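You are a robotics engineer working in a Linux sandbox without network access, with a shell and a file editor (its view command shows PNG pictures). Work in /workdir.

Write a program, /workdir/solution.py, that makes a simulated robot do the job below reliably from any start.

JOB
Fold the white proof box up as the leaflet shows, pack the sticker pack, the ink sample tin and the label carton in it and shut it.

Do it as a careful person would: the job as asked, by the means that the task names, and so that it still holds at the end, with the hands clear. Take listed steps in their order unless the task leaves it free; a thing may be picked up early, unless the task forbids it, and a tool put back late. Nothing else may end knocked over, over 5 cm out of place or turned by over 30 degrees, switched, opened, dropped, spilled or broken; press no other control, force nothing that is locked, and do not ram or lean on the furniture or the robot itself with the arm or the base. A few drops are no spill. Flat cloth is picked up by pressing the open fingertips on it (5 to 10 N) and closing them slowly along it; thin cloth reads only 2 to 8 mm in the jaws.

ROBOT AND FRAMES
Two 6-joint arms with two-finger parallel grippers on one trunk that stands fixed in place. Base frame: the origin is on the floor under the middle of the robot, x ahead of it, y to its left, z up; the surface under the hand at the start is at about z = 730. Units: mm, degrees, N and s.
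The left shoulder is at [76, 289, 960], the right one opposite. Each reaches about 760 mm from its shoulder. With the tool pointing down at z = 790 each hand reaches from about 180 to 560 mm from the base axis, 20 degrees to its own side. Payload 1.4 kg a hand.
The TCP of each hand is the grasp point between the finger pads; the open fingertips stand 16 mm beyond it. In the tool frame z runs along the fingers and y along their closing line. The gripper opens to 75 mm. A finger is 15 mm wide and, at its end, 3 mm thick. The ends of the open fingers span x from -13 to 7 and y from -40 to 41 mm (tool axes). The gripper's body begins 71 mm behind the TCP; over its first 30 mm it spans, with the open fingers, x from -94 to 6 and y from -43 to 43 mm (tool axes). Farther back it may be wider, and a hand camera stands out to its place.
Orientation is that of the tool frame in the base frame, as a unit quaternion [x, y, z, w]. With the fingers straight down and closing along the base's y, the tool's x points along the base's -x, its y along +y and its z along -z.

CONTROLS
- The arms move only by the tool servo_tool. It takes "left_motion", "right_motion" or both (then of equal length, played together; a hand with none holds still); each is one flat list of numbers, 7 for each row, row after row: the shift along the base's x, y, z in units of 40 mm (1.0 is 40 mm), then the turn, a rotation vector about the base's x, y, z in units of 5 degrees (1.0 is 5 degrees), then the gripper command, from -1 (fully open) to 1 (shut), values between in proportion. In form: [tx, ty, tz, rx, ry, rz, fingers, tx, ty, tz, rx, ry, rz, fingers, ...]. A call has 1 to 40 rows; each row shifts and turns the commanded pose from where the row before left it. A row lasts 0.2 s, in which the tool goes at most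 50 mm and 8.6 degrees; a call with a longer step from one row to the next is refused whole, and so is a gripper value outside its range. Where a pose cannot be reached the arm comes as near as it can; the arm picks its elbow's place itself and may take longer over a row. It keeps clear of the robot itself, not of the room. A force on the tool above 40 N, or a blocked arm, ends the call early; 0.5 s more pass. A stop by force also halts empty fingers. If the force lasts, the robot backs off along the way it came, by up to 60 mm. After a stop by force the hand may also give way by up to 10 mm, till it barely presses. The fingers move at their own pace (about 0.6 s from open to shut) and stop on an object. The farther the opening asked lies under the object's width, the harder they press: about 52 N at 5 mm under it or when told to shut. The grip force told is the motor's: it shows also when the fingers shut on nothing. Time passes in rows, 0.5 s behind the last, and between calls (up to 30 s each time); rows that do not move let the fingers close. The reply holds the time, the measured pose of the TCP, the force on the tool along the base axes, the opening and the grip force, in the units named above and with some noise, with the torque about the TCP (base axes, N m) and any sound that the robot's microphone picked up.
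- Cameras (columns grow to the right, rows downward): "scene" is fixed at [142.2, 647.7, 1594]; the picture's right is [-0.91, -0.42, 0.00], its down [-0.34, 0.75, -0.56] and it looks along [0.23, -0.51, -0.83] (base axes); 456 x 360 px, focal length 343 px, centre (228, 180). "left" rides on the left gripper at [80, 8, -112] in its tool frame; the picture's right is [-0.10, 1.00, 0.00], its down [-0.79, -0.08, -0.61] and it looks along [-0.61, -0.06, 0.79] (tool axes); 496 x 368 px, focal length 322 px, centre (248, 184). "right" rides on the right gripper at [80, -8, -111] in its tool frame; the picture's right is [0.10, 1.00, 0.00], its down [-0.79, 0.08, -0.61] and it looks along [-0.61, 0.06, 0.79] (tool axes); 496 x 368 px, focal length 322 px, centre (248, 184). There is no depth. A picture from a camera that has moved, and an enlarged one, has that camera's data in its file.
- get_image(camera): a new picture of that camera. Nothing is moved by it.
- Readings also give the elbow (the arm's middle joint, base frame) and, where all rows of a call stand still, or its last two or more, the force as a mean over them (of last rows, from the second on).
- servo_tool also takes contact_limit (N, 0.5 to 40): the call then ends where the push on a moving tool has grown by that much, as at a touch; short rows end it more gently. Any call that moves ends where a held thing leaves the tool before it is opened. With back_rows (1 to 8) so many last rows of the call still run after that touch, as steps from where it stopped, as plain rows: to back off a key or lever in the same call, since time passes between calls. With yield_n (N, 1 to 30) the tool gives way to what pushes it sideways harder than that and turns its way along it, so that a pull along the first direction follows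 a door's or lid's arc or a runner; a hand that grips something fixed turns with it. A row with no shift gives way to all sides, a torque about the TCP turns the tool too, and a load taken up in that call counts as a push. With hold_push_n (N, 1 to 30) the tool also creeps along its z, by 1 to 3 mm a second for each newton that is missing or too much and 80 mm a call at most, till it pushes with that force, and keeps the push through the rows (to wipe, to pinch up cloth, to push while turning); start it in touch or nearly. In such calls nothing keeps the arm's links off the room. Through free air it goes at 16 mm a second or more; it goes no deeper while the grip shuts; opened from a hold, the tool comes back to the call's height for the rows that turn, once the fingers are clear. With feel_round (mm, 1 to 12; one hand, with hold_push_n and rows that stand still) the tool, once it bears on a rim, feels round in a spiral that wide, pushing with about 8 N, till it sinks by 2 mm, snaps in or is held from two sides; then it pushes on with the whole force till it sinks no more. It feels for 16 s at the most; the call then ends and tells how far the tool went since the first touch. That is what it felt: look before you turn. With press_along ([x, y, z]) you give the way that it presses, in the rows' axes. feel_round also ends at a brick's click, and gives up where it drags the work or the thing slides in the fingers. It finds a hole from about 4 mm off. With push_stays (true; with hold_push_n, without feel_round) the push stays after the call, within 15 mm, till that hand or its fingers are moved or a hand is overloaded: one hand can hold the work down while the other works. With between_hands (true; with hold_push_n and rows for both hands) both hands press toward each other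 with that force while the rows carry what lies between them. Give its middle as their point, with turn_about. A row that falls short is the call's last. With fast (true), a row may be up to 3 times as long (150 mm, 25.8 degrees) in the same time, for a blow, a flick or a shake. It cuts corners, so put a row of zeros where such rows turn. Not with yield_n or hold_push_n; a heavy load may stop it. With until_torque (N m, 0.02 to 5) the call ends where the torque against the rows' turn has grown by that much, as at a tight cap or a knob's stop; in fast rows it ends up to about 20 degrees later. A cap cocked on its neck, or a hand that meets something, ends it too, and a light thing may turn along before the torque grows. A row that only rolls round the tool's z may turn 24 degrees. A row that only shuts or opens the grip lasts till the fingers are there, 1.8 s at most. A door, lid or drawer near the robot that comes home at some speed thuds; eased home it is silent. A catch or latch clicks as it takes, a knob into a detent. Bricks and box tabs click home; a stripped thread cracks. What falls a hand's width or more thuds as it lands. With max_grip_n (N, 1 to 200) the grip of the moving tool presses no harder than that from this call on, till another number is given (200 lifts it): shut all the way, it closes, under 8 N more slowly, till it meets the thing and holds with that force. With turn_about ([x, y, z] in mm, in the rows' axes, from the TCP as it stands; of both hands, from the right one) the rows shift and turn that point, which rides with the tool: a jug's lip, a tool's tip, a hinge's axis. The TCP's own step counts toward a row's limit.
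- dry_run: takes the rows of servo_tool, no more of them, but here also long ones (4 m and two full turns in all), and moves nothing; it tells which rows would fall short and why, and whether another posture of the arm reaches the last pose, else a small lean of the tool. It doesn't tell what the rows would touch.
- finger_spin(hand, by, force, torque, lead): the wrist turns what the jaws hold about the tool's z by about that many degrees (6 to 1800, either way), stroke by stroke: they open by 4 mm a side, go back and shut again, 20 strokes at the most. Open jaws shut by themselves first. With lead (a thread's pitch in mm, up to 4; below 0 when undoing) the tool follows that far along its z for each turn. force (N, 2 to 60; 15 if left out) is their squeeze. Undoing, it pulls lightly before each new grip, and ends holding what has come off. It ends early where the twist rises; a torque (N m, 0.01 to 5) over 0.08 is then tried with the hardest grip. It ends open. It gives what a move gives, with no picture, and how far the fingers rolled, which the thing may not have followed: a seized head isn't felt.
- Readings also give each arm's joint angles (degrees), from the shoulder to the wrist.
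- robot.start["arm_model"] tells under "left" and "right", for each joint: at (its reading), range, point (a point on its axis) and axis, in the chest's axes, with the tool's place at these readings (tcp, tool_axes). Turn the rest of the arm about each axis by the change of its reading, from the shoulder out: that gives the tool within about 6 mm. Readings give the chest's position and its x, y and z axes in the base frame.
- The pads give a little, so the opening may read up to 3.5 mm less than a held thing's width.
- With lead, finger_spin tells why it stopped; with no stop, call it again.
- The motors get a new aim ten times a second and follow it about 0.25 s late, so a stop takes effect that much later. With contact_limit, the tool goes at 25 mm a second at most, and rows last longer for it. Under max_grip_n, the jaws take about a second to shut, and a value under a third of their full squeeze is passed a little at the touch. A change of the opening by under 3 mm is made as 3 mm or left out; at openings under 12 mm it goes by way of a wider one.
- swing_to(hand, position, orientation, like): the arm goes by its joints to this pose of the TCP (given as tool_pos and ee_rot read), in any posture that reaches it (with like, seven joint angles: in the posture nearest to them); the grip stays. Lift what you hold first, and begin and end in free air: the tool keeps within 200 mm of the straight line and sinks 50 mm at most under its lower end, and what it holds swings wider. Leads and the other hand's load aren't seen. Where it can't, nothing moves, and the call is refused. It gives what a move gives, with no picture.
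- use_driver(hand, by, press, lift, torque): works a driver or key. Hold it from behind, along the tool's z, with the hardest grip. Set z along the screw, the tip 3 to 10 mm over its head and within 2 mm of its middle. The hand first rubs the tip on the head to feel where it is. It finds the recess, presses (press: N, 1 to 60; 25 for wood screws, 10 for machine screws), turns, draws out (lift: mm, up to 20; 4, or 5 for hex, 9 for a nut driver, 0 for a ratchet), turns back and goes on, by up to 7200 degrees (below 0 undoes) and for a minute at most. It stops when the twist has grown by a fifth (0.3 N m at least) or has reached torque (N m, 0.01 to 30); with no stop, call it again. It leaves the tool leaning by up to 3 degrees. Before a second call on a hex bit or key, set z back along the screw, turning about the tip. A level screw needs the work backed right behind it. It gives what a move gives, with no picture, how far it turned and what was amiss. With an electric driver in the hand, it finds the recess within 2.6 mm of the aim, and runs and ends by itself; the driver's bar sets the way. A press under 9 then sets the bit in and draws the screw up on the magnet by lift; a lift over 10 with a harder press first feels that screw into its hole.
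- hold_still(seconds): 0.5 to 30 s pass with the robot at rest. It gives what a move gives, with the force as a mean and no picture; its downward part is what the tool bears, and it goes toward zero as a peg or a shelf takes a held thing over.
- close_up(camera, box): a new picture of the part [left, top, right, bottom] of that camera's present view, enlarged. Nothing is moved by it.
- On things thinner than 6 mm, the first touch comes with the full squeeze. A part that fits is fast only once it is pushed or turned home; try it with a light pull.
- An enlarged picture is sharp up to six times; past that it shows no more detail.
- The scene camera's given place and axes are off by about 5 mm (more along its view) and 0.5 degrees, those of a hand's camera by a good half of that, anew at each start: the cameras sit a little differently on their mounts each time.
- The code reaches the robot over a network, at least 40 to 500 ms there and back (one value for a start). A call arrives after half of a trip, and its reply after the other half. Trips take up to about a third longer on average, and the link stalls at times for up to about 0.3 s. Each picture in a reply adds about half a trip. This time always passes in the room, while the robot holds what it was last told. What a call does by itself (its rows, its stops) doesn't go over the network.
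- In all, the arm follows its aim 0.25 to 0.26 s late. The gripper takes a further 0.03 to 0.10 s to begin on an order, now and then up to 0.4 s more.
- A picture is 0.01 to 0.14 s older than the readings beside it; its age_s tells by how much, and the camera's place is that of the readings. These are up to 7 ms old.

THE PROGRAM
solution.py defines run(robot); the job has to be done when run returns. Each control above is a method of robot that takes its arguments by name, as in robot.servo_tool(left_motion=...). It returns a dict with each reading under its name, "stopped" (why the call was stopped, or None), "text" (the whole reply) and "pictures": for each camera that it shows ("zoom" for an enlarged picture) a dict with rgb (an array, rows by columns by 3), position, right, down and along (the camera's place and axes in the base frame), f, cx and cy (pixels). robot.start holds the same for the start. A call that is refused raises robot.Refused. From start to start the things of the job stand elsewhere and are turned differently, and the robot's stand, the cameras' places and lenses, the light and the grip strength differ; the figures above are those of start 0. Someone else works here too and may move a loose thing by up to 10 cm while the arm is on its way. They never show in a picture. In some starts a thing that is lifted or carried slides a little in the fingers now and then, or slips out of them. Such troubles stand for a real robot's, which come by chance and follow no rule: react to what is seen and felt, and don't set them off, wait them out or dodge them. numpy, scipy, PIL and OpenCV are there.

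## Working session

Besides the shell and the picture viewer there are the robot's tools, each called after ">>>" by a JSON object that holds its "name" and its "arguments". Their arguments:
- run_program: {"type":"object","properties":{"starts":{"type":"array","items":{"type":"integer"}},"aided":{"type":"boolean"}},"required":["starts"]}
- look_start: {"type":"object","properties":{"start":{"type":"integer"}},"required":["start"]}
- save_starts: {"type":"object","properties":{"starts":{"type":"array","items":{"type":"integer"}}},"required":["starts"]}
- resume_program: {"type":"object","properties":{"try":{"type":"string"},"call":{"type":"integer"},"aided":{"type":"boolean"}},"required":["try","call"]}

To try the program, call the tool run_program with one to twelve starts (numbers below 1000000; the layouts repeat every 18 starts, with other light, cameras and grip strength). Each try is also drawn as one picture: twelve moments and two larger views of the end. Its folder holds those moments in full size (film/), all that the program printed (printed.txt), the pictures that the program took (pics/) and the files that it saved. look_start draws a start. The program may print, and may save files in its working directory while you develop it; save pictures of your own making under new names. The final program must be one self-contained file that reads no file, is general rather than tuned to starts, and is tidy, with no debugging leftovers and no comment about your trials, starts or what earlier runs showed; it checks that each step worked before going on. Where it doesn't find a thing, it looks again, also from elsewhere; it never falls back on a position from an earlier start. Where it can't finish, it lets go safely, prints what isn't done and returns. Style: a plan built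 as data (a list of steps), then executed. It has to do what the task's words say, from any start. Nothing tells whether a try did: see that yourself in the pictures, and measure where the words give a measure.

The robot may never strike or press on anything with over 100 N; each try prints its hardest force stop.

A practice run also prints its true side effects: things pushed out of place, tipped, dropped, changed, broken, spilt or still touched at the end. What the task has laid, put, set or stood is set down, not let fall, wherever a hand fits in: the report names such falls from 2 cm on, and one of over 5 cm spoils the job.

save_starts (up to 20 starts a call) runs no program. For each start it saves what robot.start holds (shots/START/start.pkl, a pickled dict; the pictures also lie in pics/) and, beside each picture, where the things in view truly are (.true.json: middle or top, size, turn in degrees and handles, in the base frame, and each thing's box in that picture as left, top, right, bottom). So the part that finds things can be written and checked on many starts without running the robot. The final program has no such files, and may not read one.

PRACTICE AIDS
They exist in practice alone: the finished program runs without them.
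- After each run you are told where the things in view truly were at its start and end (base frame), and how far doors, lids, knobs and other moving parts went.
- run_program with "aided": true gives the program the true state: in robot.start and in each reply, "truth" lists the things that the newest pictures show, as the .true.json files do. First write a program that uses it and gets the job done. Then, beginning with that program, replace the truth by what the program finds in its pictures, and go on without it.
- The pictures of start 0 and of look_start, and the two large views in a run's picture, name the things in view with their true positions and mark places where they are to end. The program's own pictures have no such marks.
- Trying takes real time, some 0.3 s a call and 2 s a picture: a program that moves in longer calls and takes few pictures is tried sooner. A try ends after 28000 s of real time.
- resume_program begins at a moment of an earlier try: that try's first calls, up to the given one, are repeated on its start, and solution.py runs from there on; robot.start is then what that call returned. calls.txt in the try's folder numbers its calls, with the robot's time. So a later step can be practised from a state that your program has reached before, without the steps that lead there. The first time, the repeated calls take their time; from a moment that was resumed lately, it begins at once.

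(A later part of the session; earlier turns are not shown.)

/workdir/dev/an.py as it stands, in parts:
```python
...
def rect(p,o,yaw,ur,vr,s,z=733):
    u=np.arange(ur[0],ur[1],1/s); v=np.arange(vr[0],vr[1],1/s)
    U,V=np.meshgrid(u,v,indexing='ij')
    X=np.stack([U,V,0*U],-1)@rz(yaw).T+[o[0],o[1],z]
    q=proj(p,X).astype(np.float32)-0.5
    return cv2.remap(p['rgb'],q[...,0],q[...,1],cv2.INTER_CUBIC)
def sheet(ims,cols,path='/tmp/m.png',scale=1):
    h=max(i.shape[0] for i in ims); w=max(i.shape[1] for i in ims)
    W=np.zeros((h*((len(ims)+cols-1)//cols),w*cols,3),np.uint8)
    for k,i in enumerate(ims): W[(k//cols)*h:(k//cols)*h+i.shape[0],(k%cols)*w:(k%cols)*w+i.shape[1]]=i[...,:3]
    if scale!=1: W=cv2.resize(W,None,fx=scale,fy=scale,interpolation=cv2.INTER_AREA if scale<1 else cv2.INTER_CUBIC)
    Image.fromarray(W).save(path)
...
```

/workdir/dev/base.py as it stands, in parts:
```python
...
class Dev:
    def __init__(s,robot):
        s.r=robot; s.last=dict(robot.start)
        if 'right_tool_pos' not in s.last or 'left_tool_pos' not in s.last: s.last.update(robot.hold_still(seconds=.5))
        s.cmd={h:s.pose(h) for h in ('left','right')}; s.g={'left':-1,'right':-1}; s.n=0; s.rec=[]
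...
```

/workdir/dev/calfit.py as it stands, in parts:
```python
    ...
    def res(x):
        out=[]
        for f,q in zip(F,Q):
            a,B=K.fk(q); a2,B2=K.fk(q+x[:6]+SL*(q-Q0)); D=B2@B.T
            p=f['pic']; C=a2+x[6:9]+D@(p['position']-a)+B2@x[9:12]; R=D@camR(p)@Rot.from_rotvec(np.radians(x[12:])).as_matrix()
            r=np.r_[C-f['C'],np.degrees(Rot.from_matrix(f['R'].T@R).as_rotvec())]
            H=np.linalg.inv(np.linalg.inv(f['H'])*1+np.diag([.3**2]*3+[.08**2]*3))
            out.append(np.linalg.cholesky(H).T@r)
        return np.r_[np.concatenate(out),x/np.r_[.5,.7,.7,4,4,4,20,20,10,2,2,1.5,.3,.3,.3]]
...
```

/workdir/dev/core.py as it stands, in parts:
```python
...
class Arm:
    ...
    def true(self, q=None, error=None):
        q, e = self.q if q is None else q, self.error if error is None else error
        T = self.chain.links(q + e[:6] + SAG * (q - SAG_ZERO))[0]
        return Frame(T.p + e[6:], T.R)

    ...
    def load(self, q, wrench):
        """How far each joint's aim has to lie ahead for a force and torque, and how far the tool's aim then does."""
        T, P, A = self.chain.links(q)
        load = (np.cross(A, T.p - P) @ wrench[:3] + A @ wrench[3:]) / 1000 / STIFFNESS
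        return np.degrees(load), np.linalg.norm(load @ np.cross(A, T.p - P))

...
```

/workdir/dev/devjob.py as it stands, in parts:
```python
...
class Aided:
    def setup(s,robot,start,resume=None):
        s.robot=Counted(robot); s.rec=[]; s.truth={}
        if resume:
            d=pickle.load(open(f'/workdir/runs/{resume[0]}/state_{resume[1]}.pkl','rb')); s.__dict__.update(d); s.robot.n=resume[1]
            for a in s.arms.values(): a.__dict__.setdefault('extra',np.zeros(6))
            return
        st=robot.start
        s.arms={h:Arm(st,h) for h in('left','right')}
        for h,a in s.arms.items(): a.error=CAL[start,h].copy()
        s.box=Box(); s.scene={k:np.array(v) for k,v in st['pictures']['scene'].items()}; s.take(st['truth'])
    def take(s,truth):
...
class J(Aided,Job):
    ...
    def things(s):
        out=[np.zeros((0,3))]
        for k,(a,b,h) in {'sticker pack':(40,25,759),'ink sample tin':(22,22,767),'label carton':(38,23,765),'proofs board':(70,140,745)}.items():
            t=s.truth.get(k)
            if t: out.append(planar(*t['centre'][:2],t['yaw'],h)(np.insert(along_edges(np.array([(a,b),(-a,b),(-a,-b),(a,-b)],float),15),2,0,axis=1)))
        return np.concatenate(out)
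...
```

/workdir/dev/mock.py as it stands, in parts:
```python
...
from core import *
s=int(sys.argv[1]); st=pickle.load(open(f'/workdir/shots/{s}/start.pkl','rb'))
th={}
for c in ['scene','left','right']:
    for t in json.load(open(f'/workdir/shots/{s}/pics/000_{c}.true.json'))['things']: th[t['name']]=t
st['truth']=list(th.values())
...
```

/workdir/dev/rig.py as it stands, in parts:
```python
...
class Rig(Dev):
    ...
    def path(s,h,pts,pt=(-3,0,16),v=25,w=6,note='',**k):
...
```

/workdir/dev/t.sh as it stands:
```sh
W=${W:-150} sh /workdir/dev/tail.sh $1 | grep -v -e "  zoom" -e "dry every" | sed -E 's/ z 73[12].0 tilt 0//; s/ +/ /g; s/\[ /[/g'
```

```bash
cd /workdir; ls shots; python3 - <<'E'
import sys; sys.path.insert(0,'dev')
from an import *
ims=[]
for s in range(18):
    st=pickle.load(open(f'shots/{s}/start.pkl','rb')); im=st['pictures']['scene']['rgb'].copy(); cv2.putText(im,str(s),(4,24),0,.9,(255,255,0),2); ims.append(im)
    p=st['pictures']['scene']; print(s,np.array(p['position']).round(),round(p['f']),np.array(st['left_tool_pos']).round(),np.array(st['right_tool_pos']).round())
sheet(ims,5,scale=.8)
E
cat dev/calrun.py dev/calfit.py
```

```text
0
1
10
11
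12
13
14
15
16
17
2
3
4
5
6
7
8
9
0 [ 142.  648. 1594.] 343 [321.  86. 944.] [ 361. -156.  943.]
1 [-227.  609. 1969.] 494 [320.  93. 945.] [ 348. -186.  944.]
2 [ 114.   23. 1756.] 426 [325.  85. 966.] [ 318. -233. 1009.]
3 [  25.    0. 1489.] 184 [321.  94. 972.] [ 303. -250. 1008.]
4 [-155. -606. 1433.] 494 [ 260.   85. 1013.] [ 313. -540.  947.]
5 [-135. -493. 1931.] 494 [268.  45. 967.] [ 338. -202.  982.]
6 [   96. -2412.  2325.] 494 [262.  73. 997.] [ 245. -479. 1016.]
7 [ 128. -957. 1186.] 494 [274.  12. 944.] [ 383. -302.  943.]
8 [ 119.  416. 1820.] 356 [ 320.  228. 1010.] [265. -61. 989.]
9 [ -26.  568. 1559.] 390 [268.  45. 944.] [ 324. -224. 1007.]
10 [  71. -101. 1839.] 450 [269.  42. 988.] [ 215. -505. 1018.]
11 [ 173. -102. 1765.] 401 [272. -26. 946.] [ 360. -404.  944.]
12 [ 109. -969. 1653.] 494 [262.  73. 988.] [ 325. -223.  943.]
13 [  55.  -18. 1715.] 400 [272.  36. 944.] [ 321. -230.  943.]
14 [  99.  598. 1617.] 410 [315. 102. 969.] [ 356. -170.  943.]
15 [  16.  -12. 1482.] 174 [274.  -7. 945.] [ 304. -252.  944.]
16 [ -970. -1904.  2199.] 494 [314. 108. 943.] [ 337. -204.  943.]
17 [ 103. -137. 1797.] 374 [275.  13. 940.] [ 336. -321.  943.]
from base import *
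from kin import *
def run(robot):
    d=Dev(robot); rng=np.random.default_rng(2)
    b=[t for t in robot.start['truth'] if t['name']=='white proof box'][0]; c=np.array(b['centre'])
    for h,m in (('left',1),('right',-1)):
        K=Kin(robot.start,h); n=0; q=K.at
        if h=='left': d.go('right',[250,-450,1000],rv(0,0,-20)@DOWN)
        while n<14:
            R=rv(0,0,-m*30+rng.uniform(-85,85))@rv(rng.uniform(-35,35),rng.uniform(-30,35),0)@DOWN
            al=R@[-.61,0,.79]
            if al[2]>-.55: continue
            tgt=c+[rng.uniform(-40,40),rng.uniform(-90,90),0]
            C=tgt-(al+.2*R@[.79,0,.61])*rng.uniform(220,400); p=C-R@[80,0,-112]
            if p[2]<800 or p[0]<260 or p[0]>520 or C[0]<200: continue
            p0,R0=d.cmd[h]; okk=True; qq=q
            for f in np.linspace(0,1,8)[1:]:
                qq,e=K.ik(p0+f*(p-p0),rv(*(f*rvec(R@R0.T)))@R0,qq)
                if e>.5: okk=False;break
            if not okk: continue
            q=qq; n+=1
            r=d.go(h,p,R)
            if 'out of reach' in r['text']: d.cmd[h]=d.pose(h)
            d.go(h,n=1); d.pic(h)
        if h=='left':
            d.go('left',[300,300,950],DOWN); d.go('left',[250,550,1000],rv(0,0,40)@DOWN); d.go('right',[330,-200,950],DOWN)
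    pickle.dump({k:v for k,v in robot.start.items()},open('start.pkl','wb'))
    d.save()
import sys; sys.path.insert(0,'/workdir/dev')
from an import *; from vis import *; from kin import *
from scipy.optimize import least_squares
SL=np.array([-.15,-.27,-.89,-1.1,.14,0])/50; Q0=np.array([40,20,95,55,90,0])
try: cal=pickle.load(open('/workdir/dev/cal2.pkl','rb'))
except: cal={}
for run in sys.argv[1:]:
  st=pickle.load(open(run+'/start.pkl','rb')); fits=pickle.load(open(run+'/fits.pkl','rb'))
  for h in ('left','right'):
    K=Kin(st,h); F=[f for f in fits if f['h']==h]
    Q=np.array([np.array(f['state'][h+'_joint angles'])[J] for f in F])
    def res(x):
        out=[]
        for f,q in zip(F,Q):
            a,B=K.fk(q); a2,B2=K.fk(q+x[:6]+SL*(q-Q0)); D=B2@B.T
            p=f['pic']; C=a2+x[6:9]+D@(p['position']-a)+B2@x[9:12]; R=D@camR(p)@Rot.from_rotvec(np.radians(x[12:])).as_matrix()
            r=np.r_[C-f['C'],np.degrees(Rot.from_matrix(f['R'].T@R).as_rotvec())]
            H=np.linalg.inv(np.linalg.inv(f['H'])*1+np.diag([.3**2]*3+[.08**2]*3))
            out.append(np.linalg.cholesky(H).T@r)
        return np.r_[np.concatenate(out),x/np.r_[.5,.7,.7,4,4,4,20,20,10,2,2,1.5,.3,.3,.3]]
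    s=least_squares(res,np.zeros(15),loss='soft_l1'); print(run,h,s.x,s.cost)
    cal[int(run.split('start')[1]),h]=s.x
pickle.dump(cal,open('/workdir/dev/cal2.pkl','wb'))
```

View /tmp/m.png

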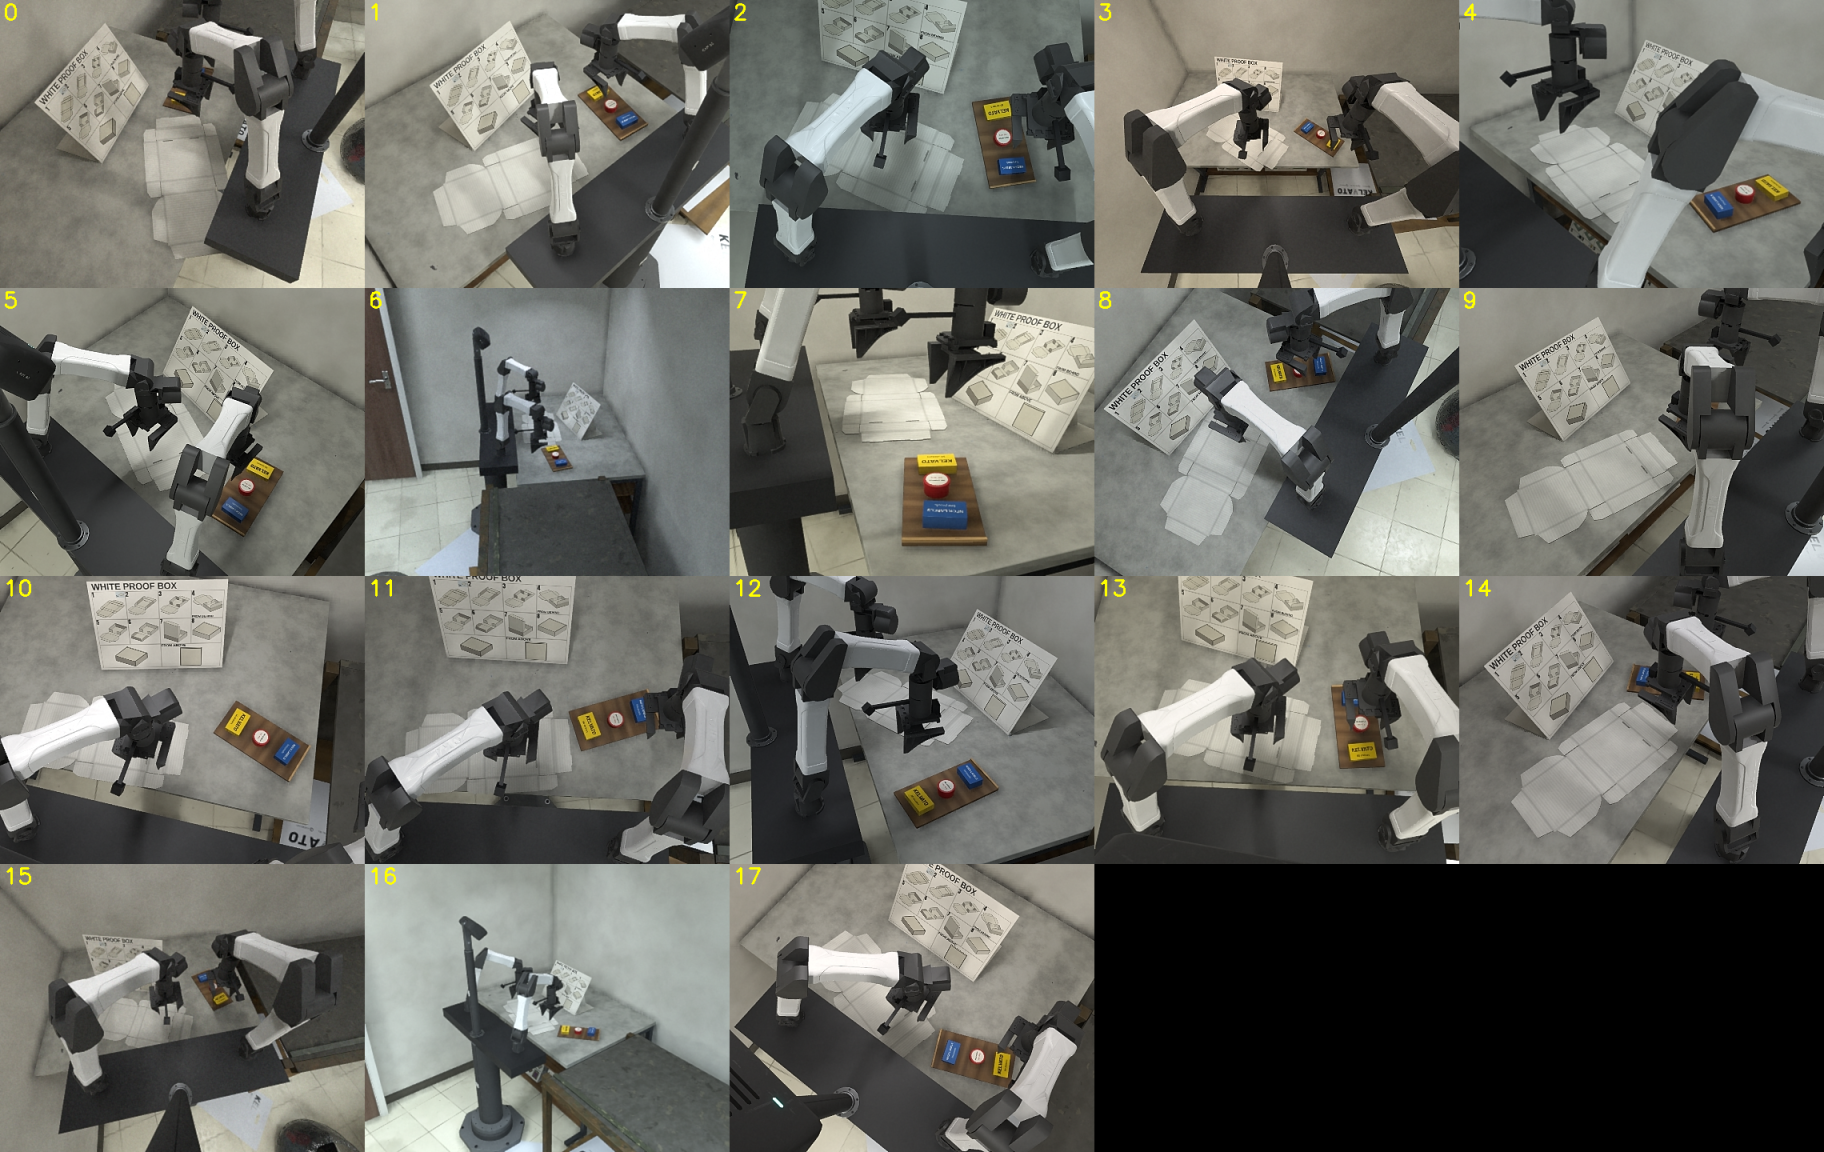

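```bash
cd /workdir; python3 - <<'E'
import sys; sys.path.insert(0,'dev')
from an import *
ims=[]
for s in range(18):
    th={}
    for c in ['scene','left','right']:
        for t in json.load(open(f'shots/{s}/pics/000_{c}.true.json'))['things']: th[t['name']]=t
    f=lambda k:(th[k]['centre'][:2],th[k]['yaw']) if k in th else None
    print(s,'box',f('white proof box'),'leaf',f('box leaflet'),'board',f('proofs board'))
    if s in (1,3,5,9,12,14,15,17,10):
        p=pickle.load(open(f'shots/{s}/start.pkl','rb'))['pictures']['scene']; p={k:np.array(v) for k,v in p.items()}
        im=rect(p,(0,0),0,(0,1200),(-800,1100),.3,730)[::-1,::-1].copy()
        for y in range(-800,1100,200): cv2.line(im,(int((1100-y)*.3),0),(int((1100-y)*.3),360),(255,255,0) if y else (255,0,0),1)
        for x in range(0,1200,200): cv2.line(im,(0,int((1200-x)*.3)),(570,int((1200-x)*.3)),(255,255,0),1)
        cv2.putText(im,str(s),(4,24),0,.9,(255,0,0),2); ims.append(im)
print(th['box leaflet']); sheet(ims,3)
E
```

```text
0 box ([344.0, 166.0], 32.0) leaf None board ([469.0, -170.0], -175.0)
1 box ([367.0, 178.0], -17.0) leaf None board ([389.0, -261.0], 83.0)
2 box ([322.0, 91.0], -19.0) leaf None board ([404.0, -235.0], 102.0)
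3 box ([504.0, 132.0], -34.0) leaf None board ([545.0, -263.0], -40.0)
4 box ([451.0, 147.0], -10.0) leaf None board None
5 box ([410.0, 108.0], -23.0) leaf None board ([450.0, -245.0], 98.0)
6 box ([366.0, 137.0], 0.0) leaf None board None
7 box ([381.0, 82.0], -11.0) leaf None board ([364.0, -359.0], 164.0)
8 box ([425.0, 293.0], 5.0) leaf None board ([335.0, -160.0], 128.0)
9 box ([474.0, 153.0], -15.0) leaf None board ([460.0, -294.0], 26.0)
10 box ([382.0, 142.0], 3.0) leaf None board None
11 box ([343.0, 19.0], 6.0) leaf None board ([453.0, -320.0], -161.0)
12 box ([481.0, 125.0], 36.0) leaf None board ([442.0, -267.0], -79.0)
13 box ([362.0, 59.0], -11.0) leaf None board ([398.0, -260.0], -85.0)
14 box ([484.0, 165.0], -13.0) leaf None board ([504.0, -173.0], -65.0)
15 box ([302.0, 73.0], -21.0) leaf None board ([476.0, -292.0], -74.0)
16 box ([454.0, 100.0], -12.0) leaf None board ([592.0, -242.0], -138.0)
17 box ([283.0, 120.0], -15.0) leaf None board ([318.0, -255.0], 21.0)Traceback (most recent call last):
  File "<stdin>", line 16, in <module>
KeyError: 'box leaflet'
```

View /tmp/m.png

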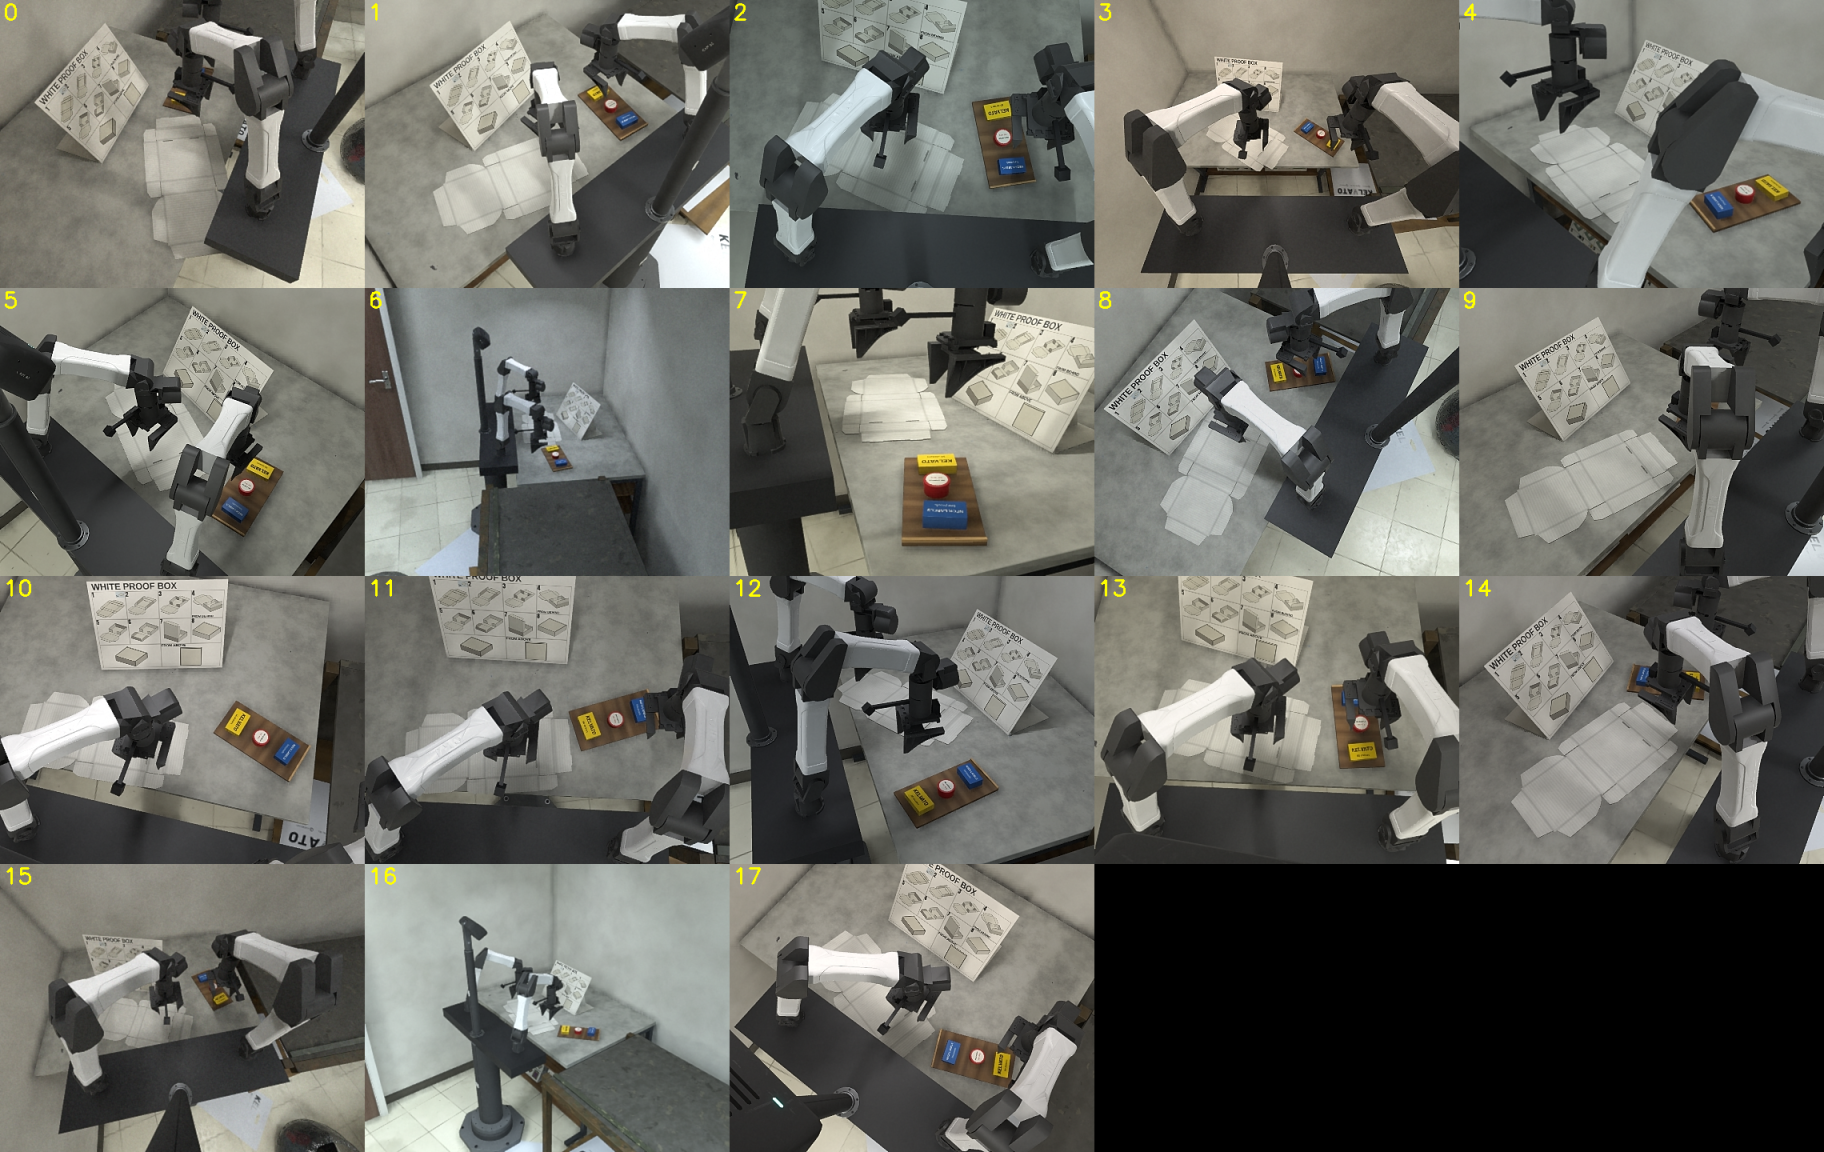

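```bash
cd /workdir; python3 - <<'E'
import sys; sys.path.insert(0,'dev')
from an import *
ims=[]
for s in (1,3,5,9,12,14,15,17,10):
        p=pickle.load(open(f'shots/{s}/start.pkl','rb'))['pictures']['scene']; p={k:np.array(v) for k,v in p.items()}
        im=rect(p,(0,0),0,(0,1200),(-800,1100),.25,730)[::-1,::-1].copy()
        for y in range(-800,1100,200): cv2.line(im,(int((1100-y)*.25),0),(int((1100-y)*.25),360),(255,255,0) if y else (255,0,0),1)
        for x in range(0,1200,200): cv2.line(im,(0,int((1200-x)*.25)),(570,int((1200-x)*.25)),(255,255,0),1)
        cv2.putText(im,str(s),(4,24),0,.9,(255,0,0),2); ims.append(im)
sheet(ims,3)
E
```

```text
(no output)
```

View /tmp/m.png

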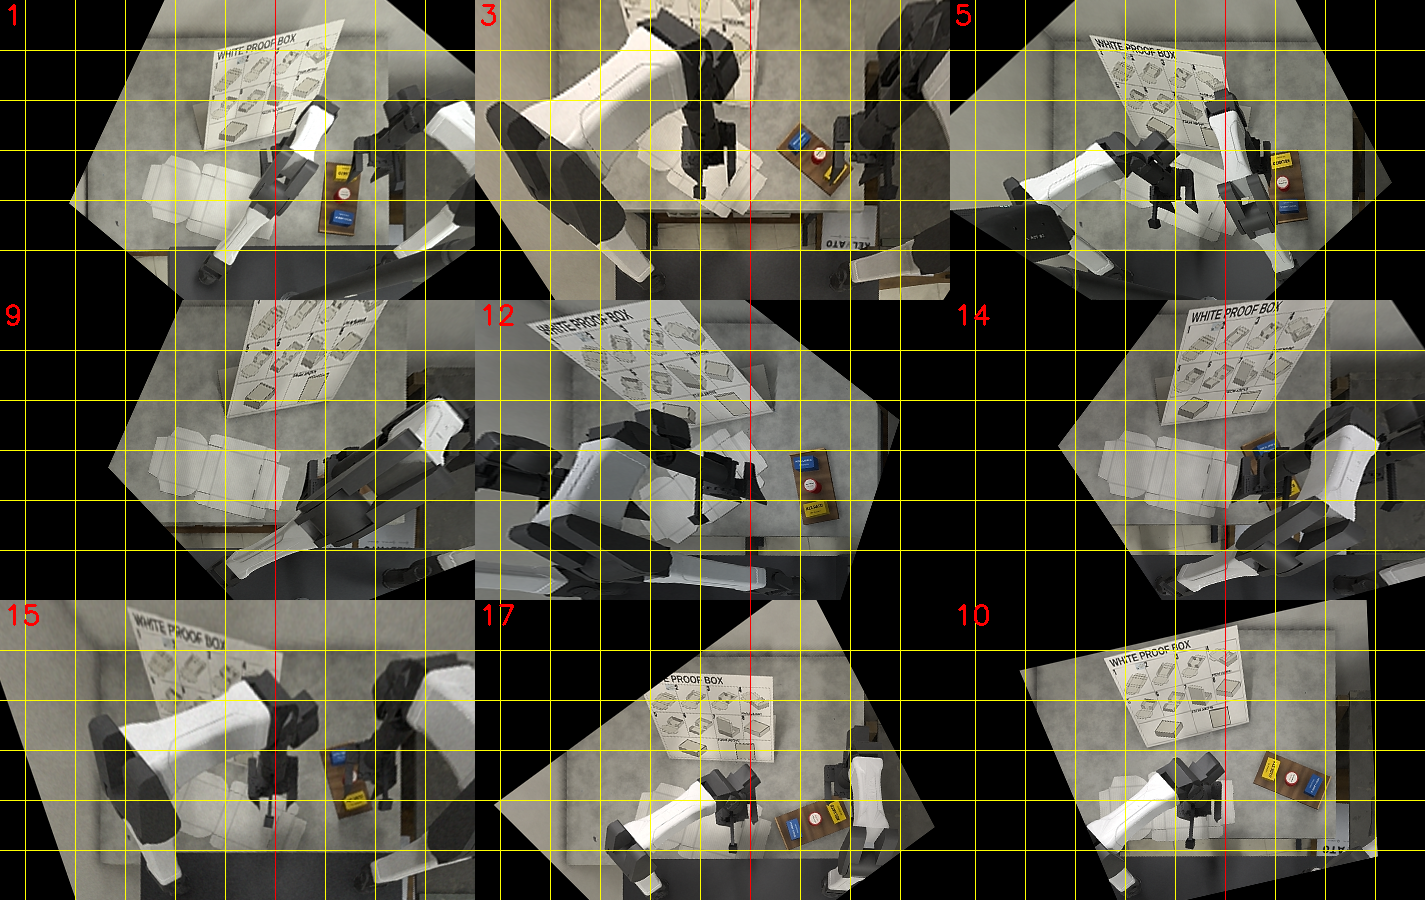

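```bash
cd /workdir; python3 - <<'E'
import sys; sys.path.insert(0,'dev')
from an import *; import core
ims=[]
for run,idx in (('069',(1,9,14)),('044',(-1,)),('046',(-1,)),('057',(0,))):
    rec=pickle.load(open(f'runs/{run}_start13/rec.pkl','rb'))
    for i in idx: ims.append(rec[i]['pic']['rgb'])
sheet(ims,3)
E
```

```text
(no output)
```

View /tmp/m.png

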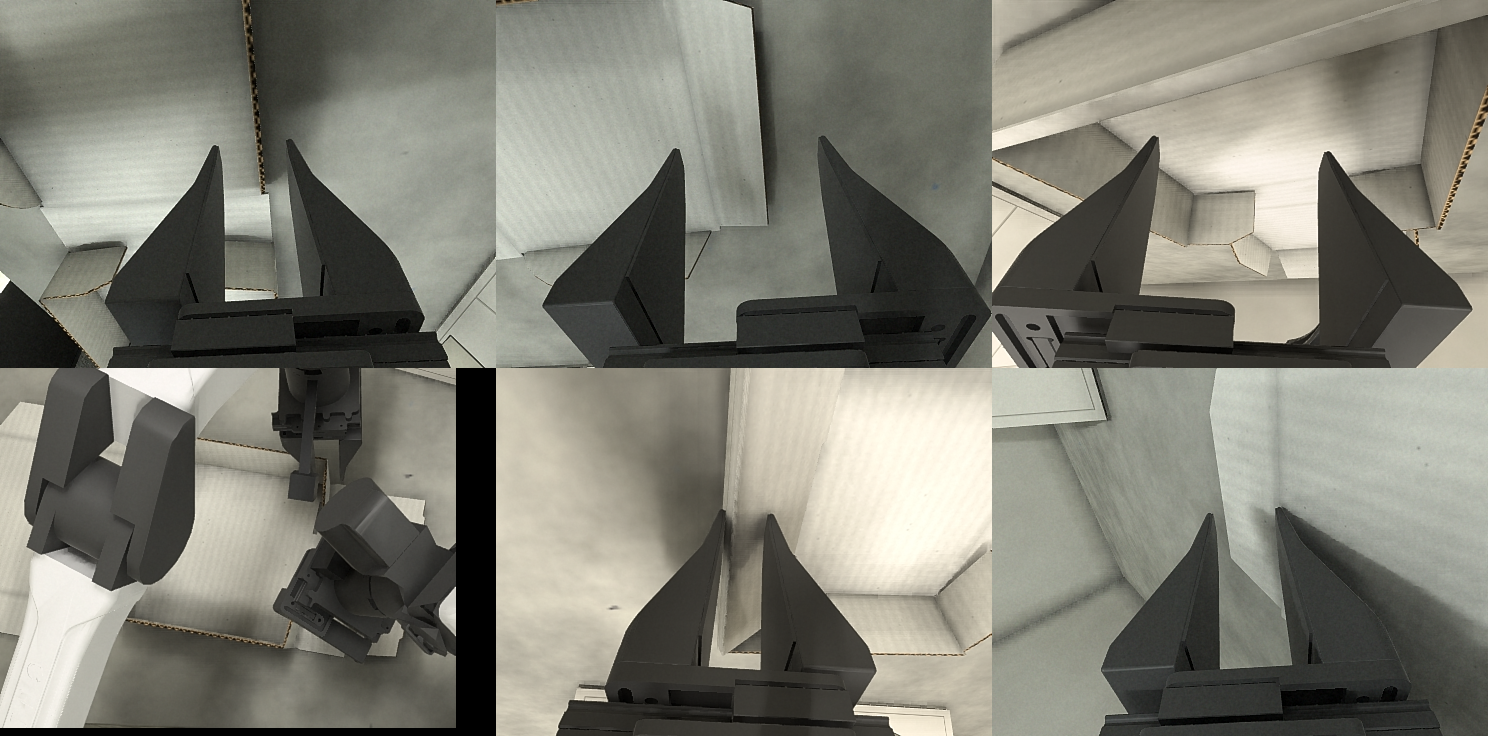

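```bash
cd /workdir; for r in 046 049 051; do echo "# $r"; tail -n +4 runs/${r}_start13/solution.py | head -5 | cut -c1-250; sed -E 's/ z 73[12].0 tilt 0//; s/ +/ /g; s/\[ /[/g' runs/${r}_start13/log.txt | cut -c1-120 | grep -v dry; done; tail -n +5 runs/044_start13/solution.py | cut -c1-200;  sed -E 's/ z 73[12].0 tilt 0//; s/ +/ /g; s/\[ /[/g' runs/044_start13/log.txt | cut -c1-120 | grep "pic\|choose"
```

```text
# 046
def run(robot): drive(J,robot,13,go,('044_start13',132))
def go(j):
    L,R=j.arms['left'],j.arms['right']
    j.park(R)
    j.hold(L,(0,30),(0,30)); j.look(); j.mark(); j.roll_front(R,L); j.mark()
 choose 12 left (0, -40)
 pic0 [386.1 194. -7.6] LS=75 RS=82 IW=14? LFE=84 RFE=81 LBE=84 RBE=81
== call 140 
 choose 12 right (0, -1)
 end -3.5922338649615995
 94 5 w0 [102.7 2.7 2.4] w 0.0 sq 39.1 F [6.8 -0.1 2.7] M [-2. -1. 7.]
 89 24 w0 [97.7 2.7 17.8] w 0.0 sq 39.0 F [5.7 2.3 0.7] M [7. -17. -6.]
 74 43 w0 [72.1 -3.3 42.8] w 0.0 sq 38.5 F [1.4 2.8 -1.9] M [-3. -9. -2.]
 58 58 w0 [54.2 -2.2 60.4] w 0.0 sq 38.9 F [1.3 2.3 -1.1] M [-0. -13. -4.]
 40 69 w0 [34. -2.4 74.8] w 0.0 sq 38.6 F [4. -0.6 0.2] M [-1. -0. -2.]
 20 75 w20 [16.1 2. 81.2] w 19.8 sq 0.1 F [3.6 -2.3 1.9] M [-4. -4. 3.]
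 pic1 [386. 194. -7.6] LS=75 RS=81 FW=61 WT=11 IW=37 LFE=84 RFE=83 LBE=84 RBE=81
 0 76 w35 [-5.7 0.9 83.6] w 34.9 sq 0.5 F [3.4 -2.3 3.2] M [-0. 2. 0.]
 pic2 [385.9 194.1 -7.9] LS=75 RS=80 FW=75 WT=11 IW=37 LFE=85 RFE=86 LBE=84 RBE=81
 -15 80 w47 [-18.1 1.1 83.7] w 47.0 sq 0.5 F [0.6 1.4 1.7] M [4. 6. 2.]
 pic3 [385.9 194.1 -7.9] LS=75 RS=80 FW=84 WT=9 IW=34 LFE=88 RFE=88 LBE=84 RBE=81
 -23 69 w44 [-29.2 0.7 77.1] w 44.2 sq 0.9 F [0. 0.5 3.9] M [-7. 2. 3.]
 pic4 [385.9 194.1 -7.9] LS=76 RS=80 FW=91 WT=10 IW=38 LFE=93 RFE=94 LBE=84 RBE=81
 -26 54 w39 [-34.3 1.3 65.3] w 39.4 sq 1.2 F [2.1 -0.5 7.2] M [-9. 9. 0.]
 pic5 [385.9 194.1 -7.9] LS=77 RS=80 FW=92 WT=16 IW=54 LFE=97 RFE=99 LBE=84 RBE=81
 -24 39 w32 [-30.9 0.9 54.7] w 32.6 sq 1.3 F [1.9 -0. 11.5] M [-8. 10. 11.]
 pic6 [385.9 194.1 -7.9] LS=78 RS=80 FW=92 WT=14 IW=73 LFE=98 RFE=99 LBE=84 RBE=81
 -19 30 w26 [-28. 0.9 47.1] w 27.2 sq 8.4 F [0.7 0.7 16.4] M [-16. -11. 5.]
 pic7 [386. 195. -8.] LS=80 RS=81 FW=91 WT=8 IW=93 LFE=95 RFE=95 LBE=84 RBE=81
 -14 23 w18 [-24.2 4.1 39.6] w 18.9 sq 3.2 F [-1.1 2.3 19.2] M [-19. 6. 5.]
 pic8 [387. 196. -8.] LS=83 RS=83 FW=91 WT=17 IW=112 LFE=91 RFE=91 LBE=84 RBE=81
ark()
 ~~~~~~~~~~~~^^^^^
 File "/workdir/dev/ops.py", line 269, in roll_front
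 self.move(arm, Way(pose(*o, *p), p[2], speed=10), max_grip_n=200)
 ~~~~~~~~~^^^^^^^^^^^^^^^^^^^^^^^^^^^^^^^^^^^^^^^^^^^^^^^^^^^^^^^^
 File "/workdir/dev/ops.py", line 69, in move
 return self.play((arm, ways), **options)
 ~~~~~~~~~^^^^^^^^^^^^^^^^^^^^^^^^
 File "/workdir/dev/ops.py", line 48, in play
 rows = {arm.hand: arm.rows(ways) for arm, ways in parts}
 ~~~~~~~~^^^^^^
 File "/workdir/dev/core.py", line 179, in rows
 raise Trouble(f'the {self.hand} hand does not reach')
core.Trouble: the right hand does not reach

# 049
def run(robot): drive(J,robot,13,go,('046_start13',140))
def go(j):
    L,R=j.arms['left'],j.arms['right']
    j.roll_front(R,L); j.press_top(L)
 choose 6.3 right (20, -1)
 94 5 w0 [101.7 -34.4 -0.2] w 0.0 sq 38.7 F [6.6 4.7 1. ] M [9. -21. -1.]
 90 22 w0 [92.1 -39. 21.4] w 0.0 sq 39.2 F [10.4 -1. 3.8] M [8. -13. -5.]
 72 41 w0 [67.9 -36.3 45.2] w 0.0 sq 38.9 F [0.7 -1.7 -1.3] M [4. 4. 0.]
 56 56 w0 [54.8 -35.3 58.1] w 0.0 sq 39.3 F [2.7 -2.5 -2. ] M [2. -13. -4.]
 39 68 w0 [37.5 -35.2 70.9] w 0.0 sq 39.2 F [1.5 1.1 -0.5] M [-3. -1. 2.]
 20 76 w0 [19.8 -33.9 77.5] w 0.0 sq 38.5 F [1.6 -0.8 -0.8] M [-2. -8. -1.]
 0 80 w0 [-5.3 -32.9 86.7] w 0.0 sq 38.8 F [0.7 0.6 2.6] M [2. 0. -5.]
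 -14 78 w0 [-14.4 -34.4 81.1] w 0.0 sq 39.2 F [2.5 0.3 2.5] M [-3. 5. -2.]
 -22 68 w0 [-26.8 -34.3 72.9] w 0.0 sq 38.4 F [0.9 1.1 5.7] M [-4. -4. 2.]
 pic0 [384.8 197.9 -9.5] LS=76 RS=80 FW=91 WT=12 IW=42 LFE=94 RFE=96 LBE=84 RBE=81
 -25 56 w50 [-30.6 -34.2 62.2] w 50.6 sq 1.9 F [1.3 -0.3 8.1] M [-3. 22. 1.]
 pic1 [384.8 197.9 -9.5] LS=77 RS=80 FW=91 WT=17 IW=60 LFE=98 RFE=95 LBE=84 RBE=81
 -25 45 w50 [-32.2 -33. 54.6] w 50.6 sq 1.8 F [1.3 -0.9 14.4] M [-10. 29. 8.]
 pic2 [384.8 197.9 -9.5] LS=79 RS=80 FW=92 WT=16 IW=74 LFE=100 RFE=102 LBE=84 RBE=81
 !! 192 right hand out of reach, approached as far as the arm can: row 1 (row 1: the arm would meet the robot's body; sh
 -22 34 w40 [-29. -35.1 47.2] w 39.7 sq 0.5 F [2.4 -1.6 22.5] M [-11. 32. 11.]
 pic3 [384.8 197.9 -9.5] LS=81 RS=81 FW=92 WT=16 IW=82 LFE=100 RFE=100 LBE=84 RBE=81
 !! 197 stopped in row 1 (right hand): the held thing left the tool; the commanded pose is now the measured one
 -17 26 w24 [-22.4 -28.4 7. ] w 24.3 sq 1.8 F [0.1 0.3 0.8] M [-3. 5. 0.]
 pic4 [382.9 194.9 -8.4] LS=87 RS=87 FW=90 WT=41 IW=120 LFE=90 RFE=90 LBE=84 RBE=81
 -9 20 w8 [-6.2 -35.7 17.2] w 9.9 sq 15.8 F [-1.1 1.7 -2.2] M [-2. -2. -4.]
 pic5 [378.2 190.8 -9. ] z 737.0 tilt 4 LS=88 RS=88 FW=90 WT=58 IW=121 BW=4 LFE=90 RFE=90 LBE=84 RBE=81
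 squeezed [2.1 -37.1 17.1] w 9.0 sq 52.0 F [-2.4 1.7 -3.3] M [-8. -23. -8.]
 pic6 [375.8 187.7 -9. ] z 738.0 tilt 3 LS=88 RS=88 FW=90 WT=60 IW=120 BW=3 LFE=90 RFE=90 LBE=84 RBE=81
== call 206 
 choose 6.9 left (120, -10, 10)
 press 8 [-4.8 55. 55.1] w 0.0 sq 40.1 F [0.9 1.7 9.7] M [-9. 2. 0.]
 pic7 [365. 193. -9.] z 738.0 tilt 4 LS=88 RS=88 FW=90 WT=60 IW=119 BW=1 LID=1 LFE=90 RFE=90 LBE=84 RBE=81
 press 16 [-5.3 54.7 52.5] w 0.0 sq 39.8 F [0.7 0.3 17.7] M [-5. -2. 4.]
 pic8 [365. 193. -9.] z 738.0 tilt 4 LS=88 RS=88 FW=90 WT=60 IW=119 BW=1 LID=1 LFE=90 RFE=90 LBE=84 RBE=81
 !! 222 left hand out of reach, approached as far as the arm can: row 2 (row 2: the arm would meet the other arm; short 
 press 24 [-5.6 54.8 52.2] w 0.0 sq 40.3 F [2. 2.9 21.6] M [-11. 1. 3.]
 pic9 [365. 193. -9.] z 738.0 tilt 4 LS=88 RS=88 FW=90 WT=60 IW=119 BW=1 LID=1 LFE=90 RFE=90 LBE=84 RBE=81
 !! 225 left hand out of reach, approached as far as the arm can: row 1 (row 1: the arm would meet the other arm; short 
 press 30 [-5.6 54.8 52.2] w 0.0 sq 39.6 F [1.6 2.5 21.9] M [-14. 3. 6.]
 pic10 [365. 193. -9.] z 738.0 tilt 4 LS=88 RS=88 FW=90 WT=60 IW=119 BW=1 LID=1 LFE=90 RFE=90 LBE=84 RBE=81
 !! 228 left hand out of reach, approached as far as the arm can: row 1 (row 1: the arm would meet the other arm; short 
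 press 35 [-5.8 54.3 51.9] w 0.0 sq 40.5 F [1.1 2.5 21.2] M [-17. 4. 5.]
 pic11 [365. 193. -9.] z 738.0 tilt 4 LS=88 RS=88 FW=90 WT=60 IW=119 BW=1 LID=1 LFE=90 RFE=90 LBE=84 RBE=81
 pic12 [365. 193. -8.] z 737.0 tilt 4 LS=88 RS=88 FW=90 WT=60 IW=119 BW=1 LID=1 LFE=90 RFE=90 LBE=84 RBE=81
== call 232 
 !! 233 left hand out of reach, approached as far as the arm can: row 1 (row 1: the arm would meet the other arm; short 
 pic13 [365. 193. -8.] z 737.0 tilt 4 LS=88 RS=88 FW=90 WT=60 IW=119 BW=1 LID=1 LFE=90 RFE=90 LBE=84 RBE=81
# 051
def run(robot): drive(J,robot,13,go,('049_start13',206))
def go(j):
    L,R=j.arms['left'],j.arms['right']
    R.extra*=0
    T=R.true(); j.move(R,Way(T,0,rows=2),max_grip_n=17); j.look('right')
 pic0 [374. 184. -8.] z 739.0 tilt 3 LS=88 RS=88 FW=90 WT=60 IW=120 BW=2 LID=1 LFE=90 RFE=90 LBE=84 RBE=81
 down [0.7 -31.2 5.2] w 9.0 sq 16.5 F [-5.2 2.7 3.5] M [-11. 9. -7.]
 pic1 [371. 179.8 -9.2] LS=88 RS=88 FW=90 WT=60 IW=120 LFE=90 RFE=90 LBE=84 RBE=81
 choose 12 left (120, -10, 20)
== call 217 
 press 12 [-6.7 73.4 50.5] w 0.0 sq 40.6 F [0.9 3.7 12.5] M [-5. -8. 1.]
 R [-2.4 -28.2 4.4] w 9.0 sq 16.8 F [-3.4 1.8 1.6] M [-11. 2. -3.]
 pic2 [370. 179. -9.] LS=88 RS=88 FW=90 WT=60 IW=119 LFE=90 RFE=90 LBE=84 RBE=81
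 press 24 [-6.6 72.5 48.2] w 0.0 sq 40.3 F [1.3 2.6 23. ] M [-5. -12. 6.]
 R [-3.2 -27.9 5.2] w 9.0 sq 16.4 F [-3.5 2.2 2.6] M [-8. 6. -1.]
 pic3 [370. 179. -9.] LS=88 RS=88 FW=90 WT=61 IW=119 LFE=90 RFE=90 LBE=84 RBE=81
 press 30 [-7.5 70.8 45.7] w 0.0 sq 40.2 F [0.6 0.3 27.4] M [-7. -18. 12.]
 R [-3.1 -27.9 5.2] w 9.0 sq 16.5 F [-3.4 1.4 2.1] M [-9. 8. -3.]
 pic4 [370. 179. -9.] LS=88 RS=88 FW=90 WT=62 IW=117 LFE=90 RFE=90 LBE=84 RBE=81
 press 35 [-7.6 69.3 42.9] w 0.0 sq 39.8 F [-0.3 1.1 29.2] M [-9. -25. 6.]
 R [-2.5 -28.2 4.8] w 9.0 sq 17.0 F [-3.4 1.8 2.9] M [-9. -1. 1.]
 pic5 [370. 179. -9.] LS=88 RS=88 FW=90 WT=66 IW=114 LFE=90 RFE=90 LBE=84 RBE=81
 !! 230 heard: click, click
 w 12 [-0.8 -28.1 4.4] w 12.2 sq 0.6 F [-1. 1.3 5.1] M [-7. -1. -3.]
 pic6 [370. 179. -9.] LS=89 RS=89 FW=90 WT=88 IW=92 LFE=90 RFE=90 LBE=84 RBE=81
 w 0 [-0.6 -28.2 4. ] w 8.6 sq 35.6 F [1.9 0.1 4.7] M [0. 5. 4.]
 pic7 [369. 179. -9.] LS=89 RS=89 FW=90 WT=89 IW=91 LFE=90 RFE=90 LBE=84 RBE=81
 w 14 [0.1 -27.7 4.8] w 13.8 sq 0.5 F [-3. 1. 5.3] M [-3. -7. -1.]
 pic8 [369. 179. -9.] LS=89 RS=89 FW=90 WT=90 IW=90 LFE=90 RFE=90 LBE=84 RBE=81
 w 0 [-0.5 -27.9 4. ] w 9.0 sq 33.8 F [-0.4 1.2 5.7] M [-10. 0. 6.]
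 pic9 [369. 178. -8.] LS=89 RS=89 FW=90 WT=90 IW=90 LFE=90 RFE=90 LBE=84 RBE=81
 w 18 [3.1 -27.8 4.8] w 17.9 sq 0.1 F [-2. 1. 4.9] M [-3. 1. 3.]
 pic10 [369. 178. -8.] LS=89 RS=89 FW=90 WT=91 IW=90 LFE=90 RFE=90 LBE=84 RBE=81
 w 0 [0.8 -28.3 4.3] w 9.0 sq 33.2 F [2.4 0.2 3.5] M [1. 15. 9.]
 pic11 [368. 178. -8.] LS=89 RS=89 FW=90 WT=92 IW=89 LFE=90 RFE=90 LBE=84 RBE=81
== call 241 
def go(j):
    L,R=j.arms['left'],j.arms['right']
    j.fold([L],'left side',(-40,-20,0,20,40)); j.mark()
    j.fold([L],'right side',(-40,-20,0,20,40)); j.mark()
    j.fold([L],'inner wall',(-15,0,15),strokes=1); j.mark()
    j.park(L)
    j.hold(R,(0,-110),(0,-20))
    j.roll_ear(L,'left back ear'); j.roll_ear(L,'right back ear'); j.let_go(R); j.mark()
    j.hold(R,(50,-128),(10,-20)); j.roll_ear(L,'left front ear'); j.let_go(R); j.park(L)
    j.hold(R,(-50,-128),(-10,-20)); j.roll_ear(L,'right front ear'); j.let_go(R); j.look(note='scene'); j.mark()
 choose 11.7 left (0, 0, 1, 46)
 pic0 top [384.6 206.8 -8.6] LS=49
 pic1 top [384. 207.1 -8.7] LS=69
 pic2 top [391.3 203.2 -7.2] LS=131
 pic3 done [380. 204.2 -8.1] LS=78
 choose 12 left (0, 0, 1, 50)
 pic4 top [380. 204.1 -8.2] LS=77 RS=7
 pic5 top [376.7 204.6 -8.5] LS=77 RS=11
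 pic6 top [377.2 204.1 -8.3] LS=77 RS=62
 pic7 top [386.4 203.4 -9.1] LS=77 RS=138 RFE=-6
 pic8 done [389.2 200.7 -9. ] LS=77 RS=82 RFE=-1
 choose 8.8 left (-15, 0, -1, 50)
 pic9 top [389. 199.5 -8.9] LS=77 RS=82 WT=6 IW=51 RFE=-1
 pic10 done [389.2 200.5 -9. ] LS=77 RS=82 WT=1 IW=26 RFE=-1
 choose 12 right (180, -40)
 choose 12 left (-1, 0, 83)
 pic11 top [389.5 200.3 -9.1] LS=82 RS=82 WT=1 IW=26 RFE=-1 LBE=142 RBE=-1
 pic12 done [389.5 200.3 -9.1] LS=78 RS=82 WT=1 IW=26 RFE=-1 LBE=84 RBE=-1?
 choose 12 left (-1, 0, 83)
 pic13 top [389.5 200.3 -9.1] LS=78 RS=85 WT=1 IW=26 RFE=-1 LBE=84 RBE=142
 pic14 done [389.6 200.2 -9.1] LS=78 RS=82 WT=1 IW=26 RFE=-1 LBE=84 RBE=81
 choose 12 right (210, -40)
 choose 3.1 left (1, 0, 78)
 pic15 top [384.3 196. -7.2] z 733.0 tilt 1 LS=77 RS=66 FW=-6 WT=4 IW=14 BW=1 LFE=141 RFE=-12 LBE=84 RBE=81?
 pic16 done [384.8 195.1 -7.4] LS=75 RS=65 FW=-2 WT=2 IW=14 LFE=84 RFE=-9 LBE=84 RBE=81
 choose 12 right (165, -40)
 choose 1.7 left (1, 0, 83)
 pic17 top [385.8 194.2 -7.4] LS=75 RS=83 FW=-1 IW=11 LFE=84 RFE=140 LBE=84 RBE=81?
 pic18 done [386.1 194. -7.6] LS=75 RS=82 IW=11 LFE=84 RFE=81 LBE=84 RBE=81
 pic19 scene [386.1 194. -7.6] LS=75 RS=82 IW=14 LFE=84 RFE=81 LBE=84 RBE=81
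```

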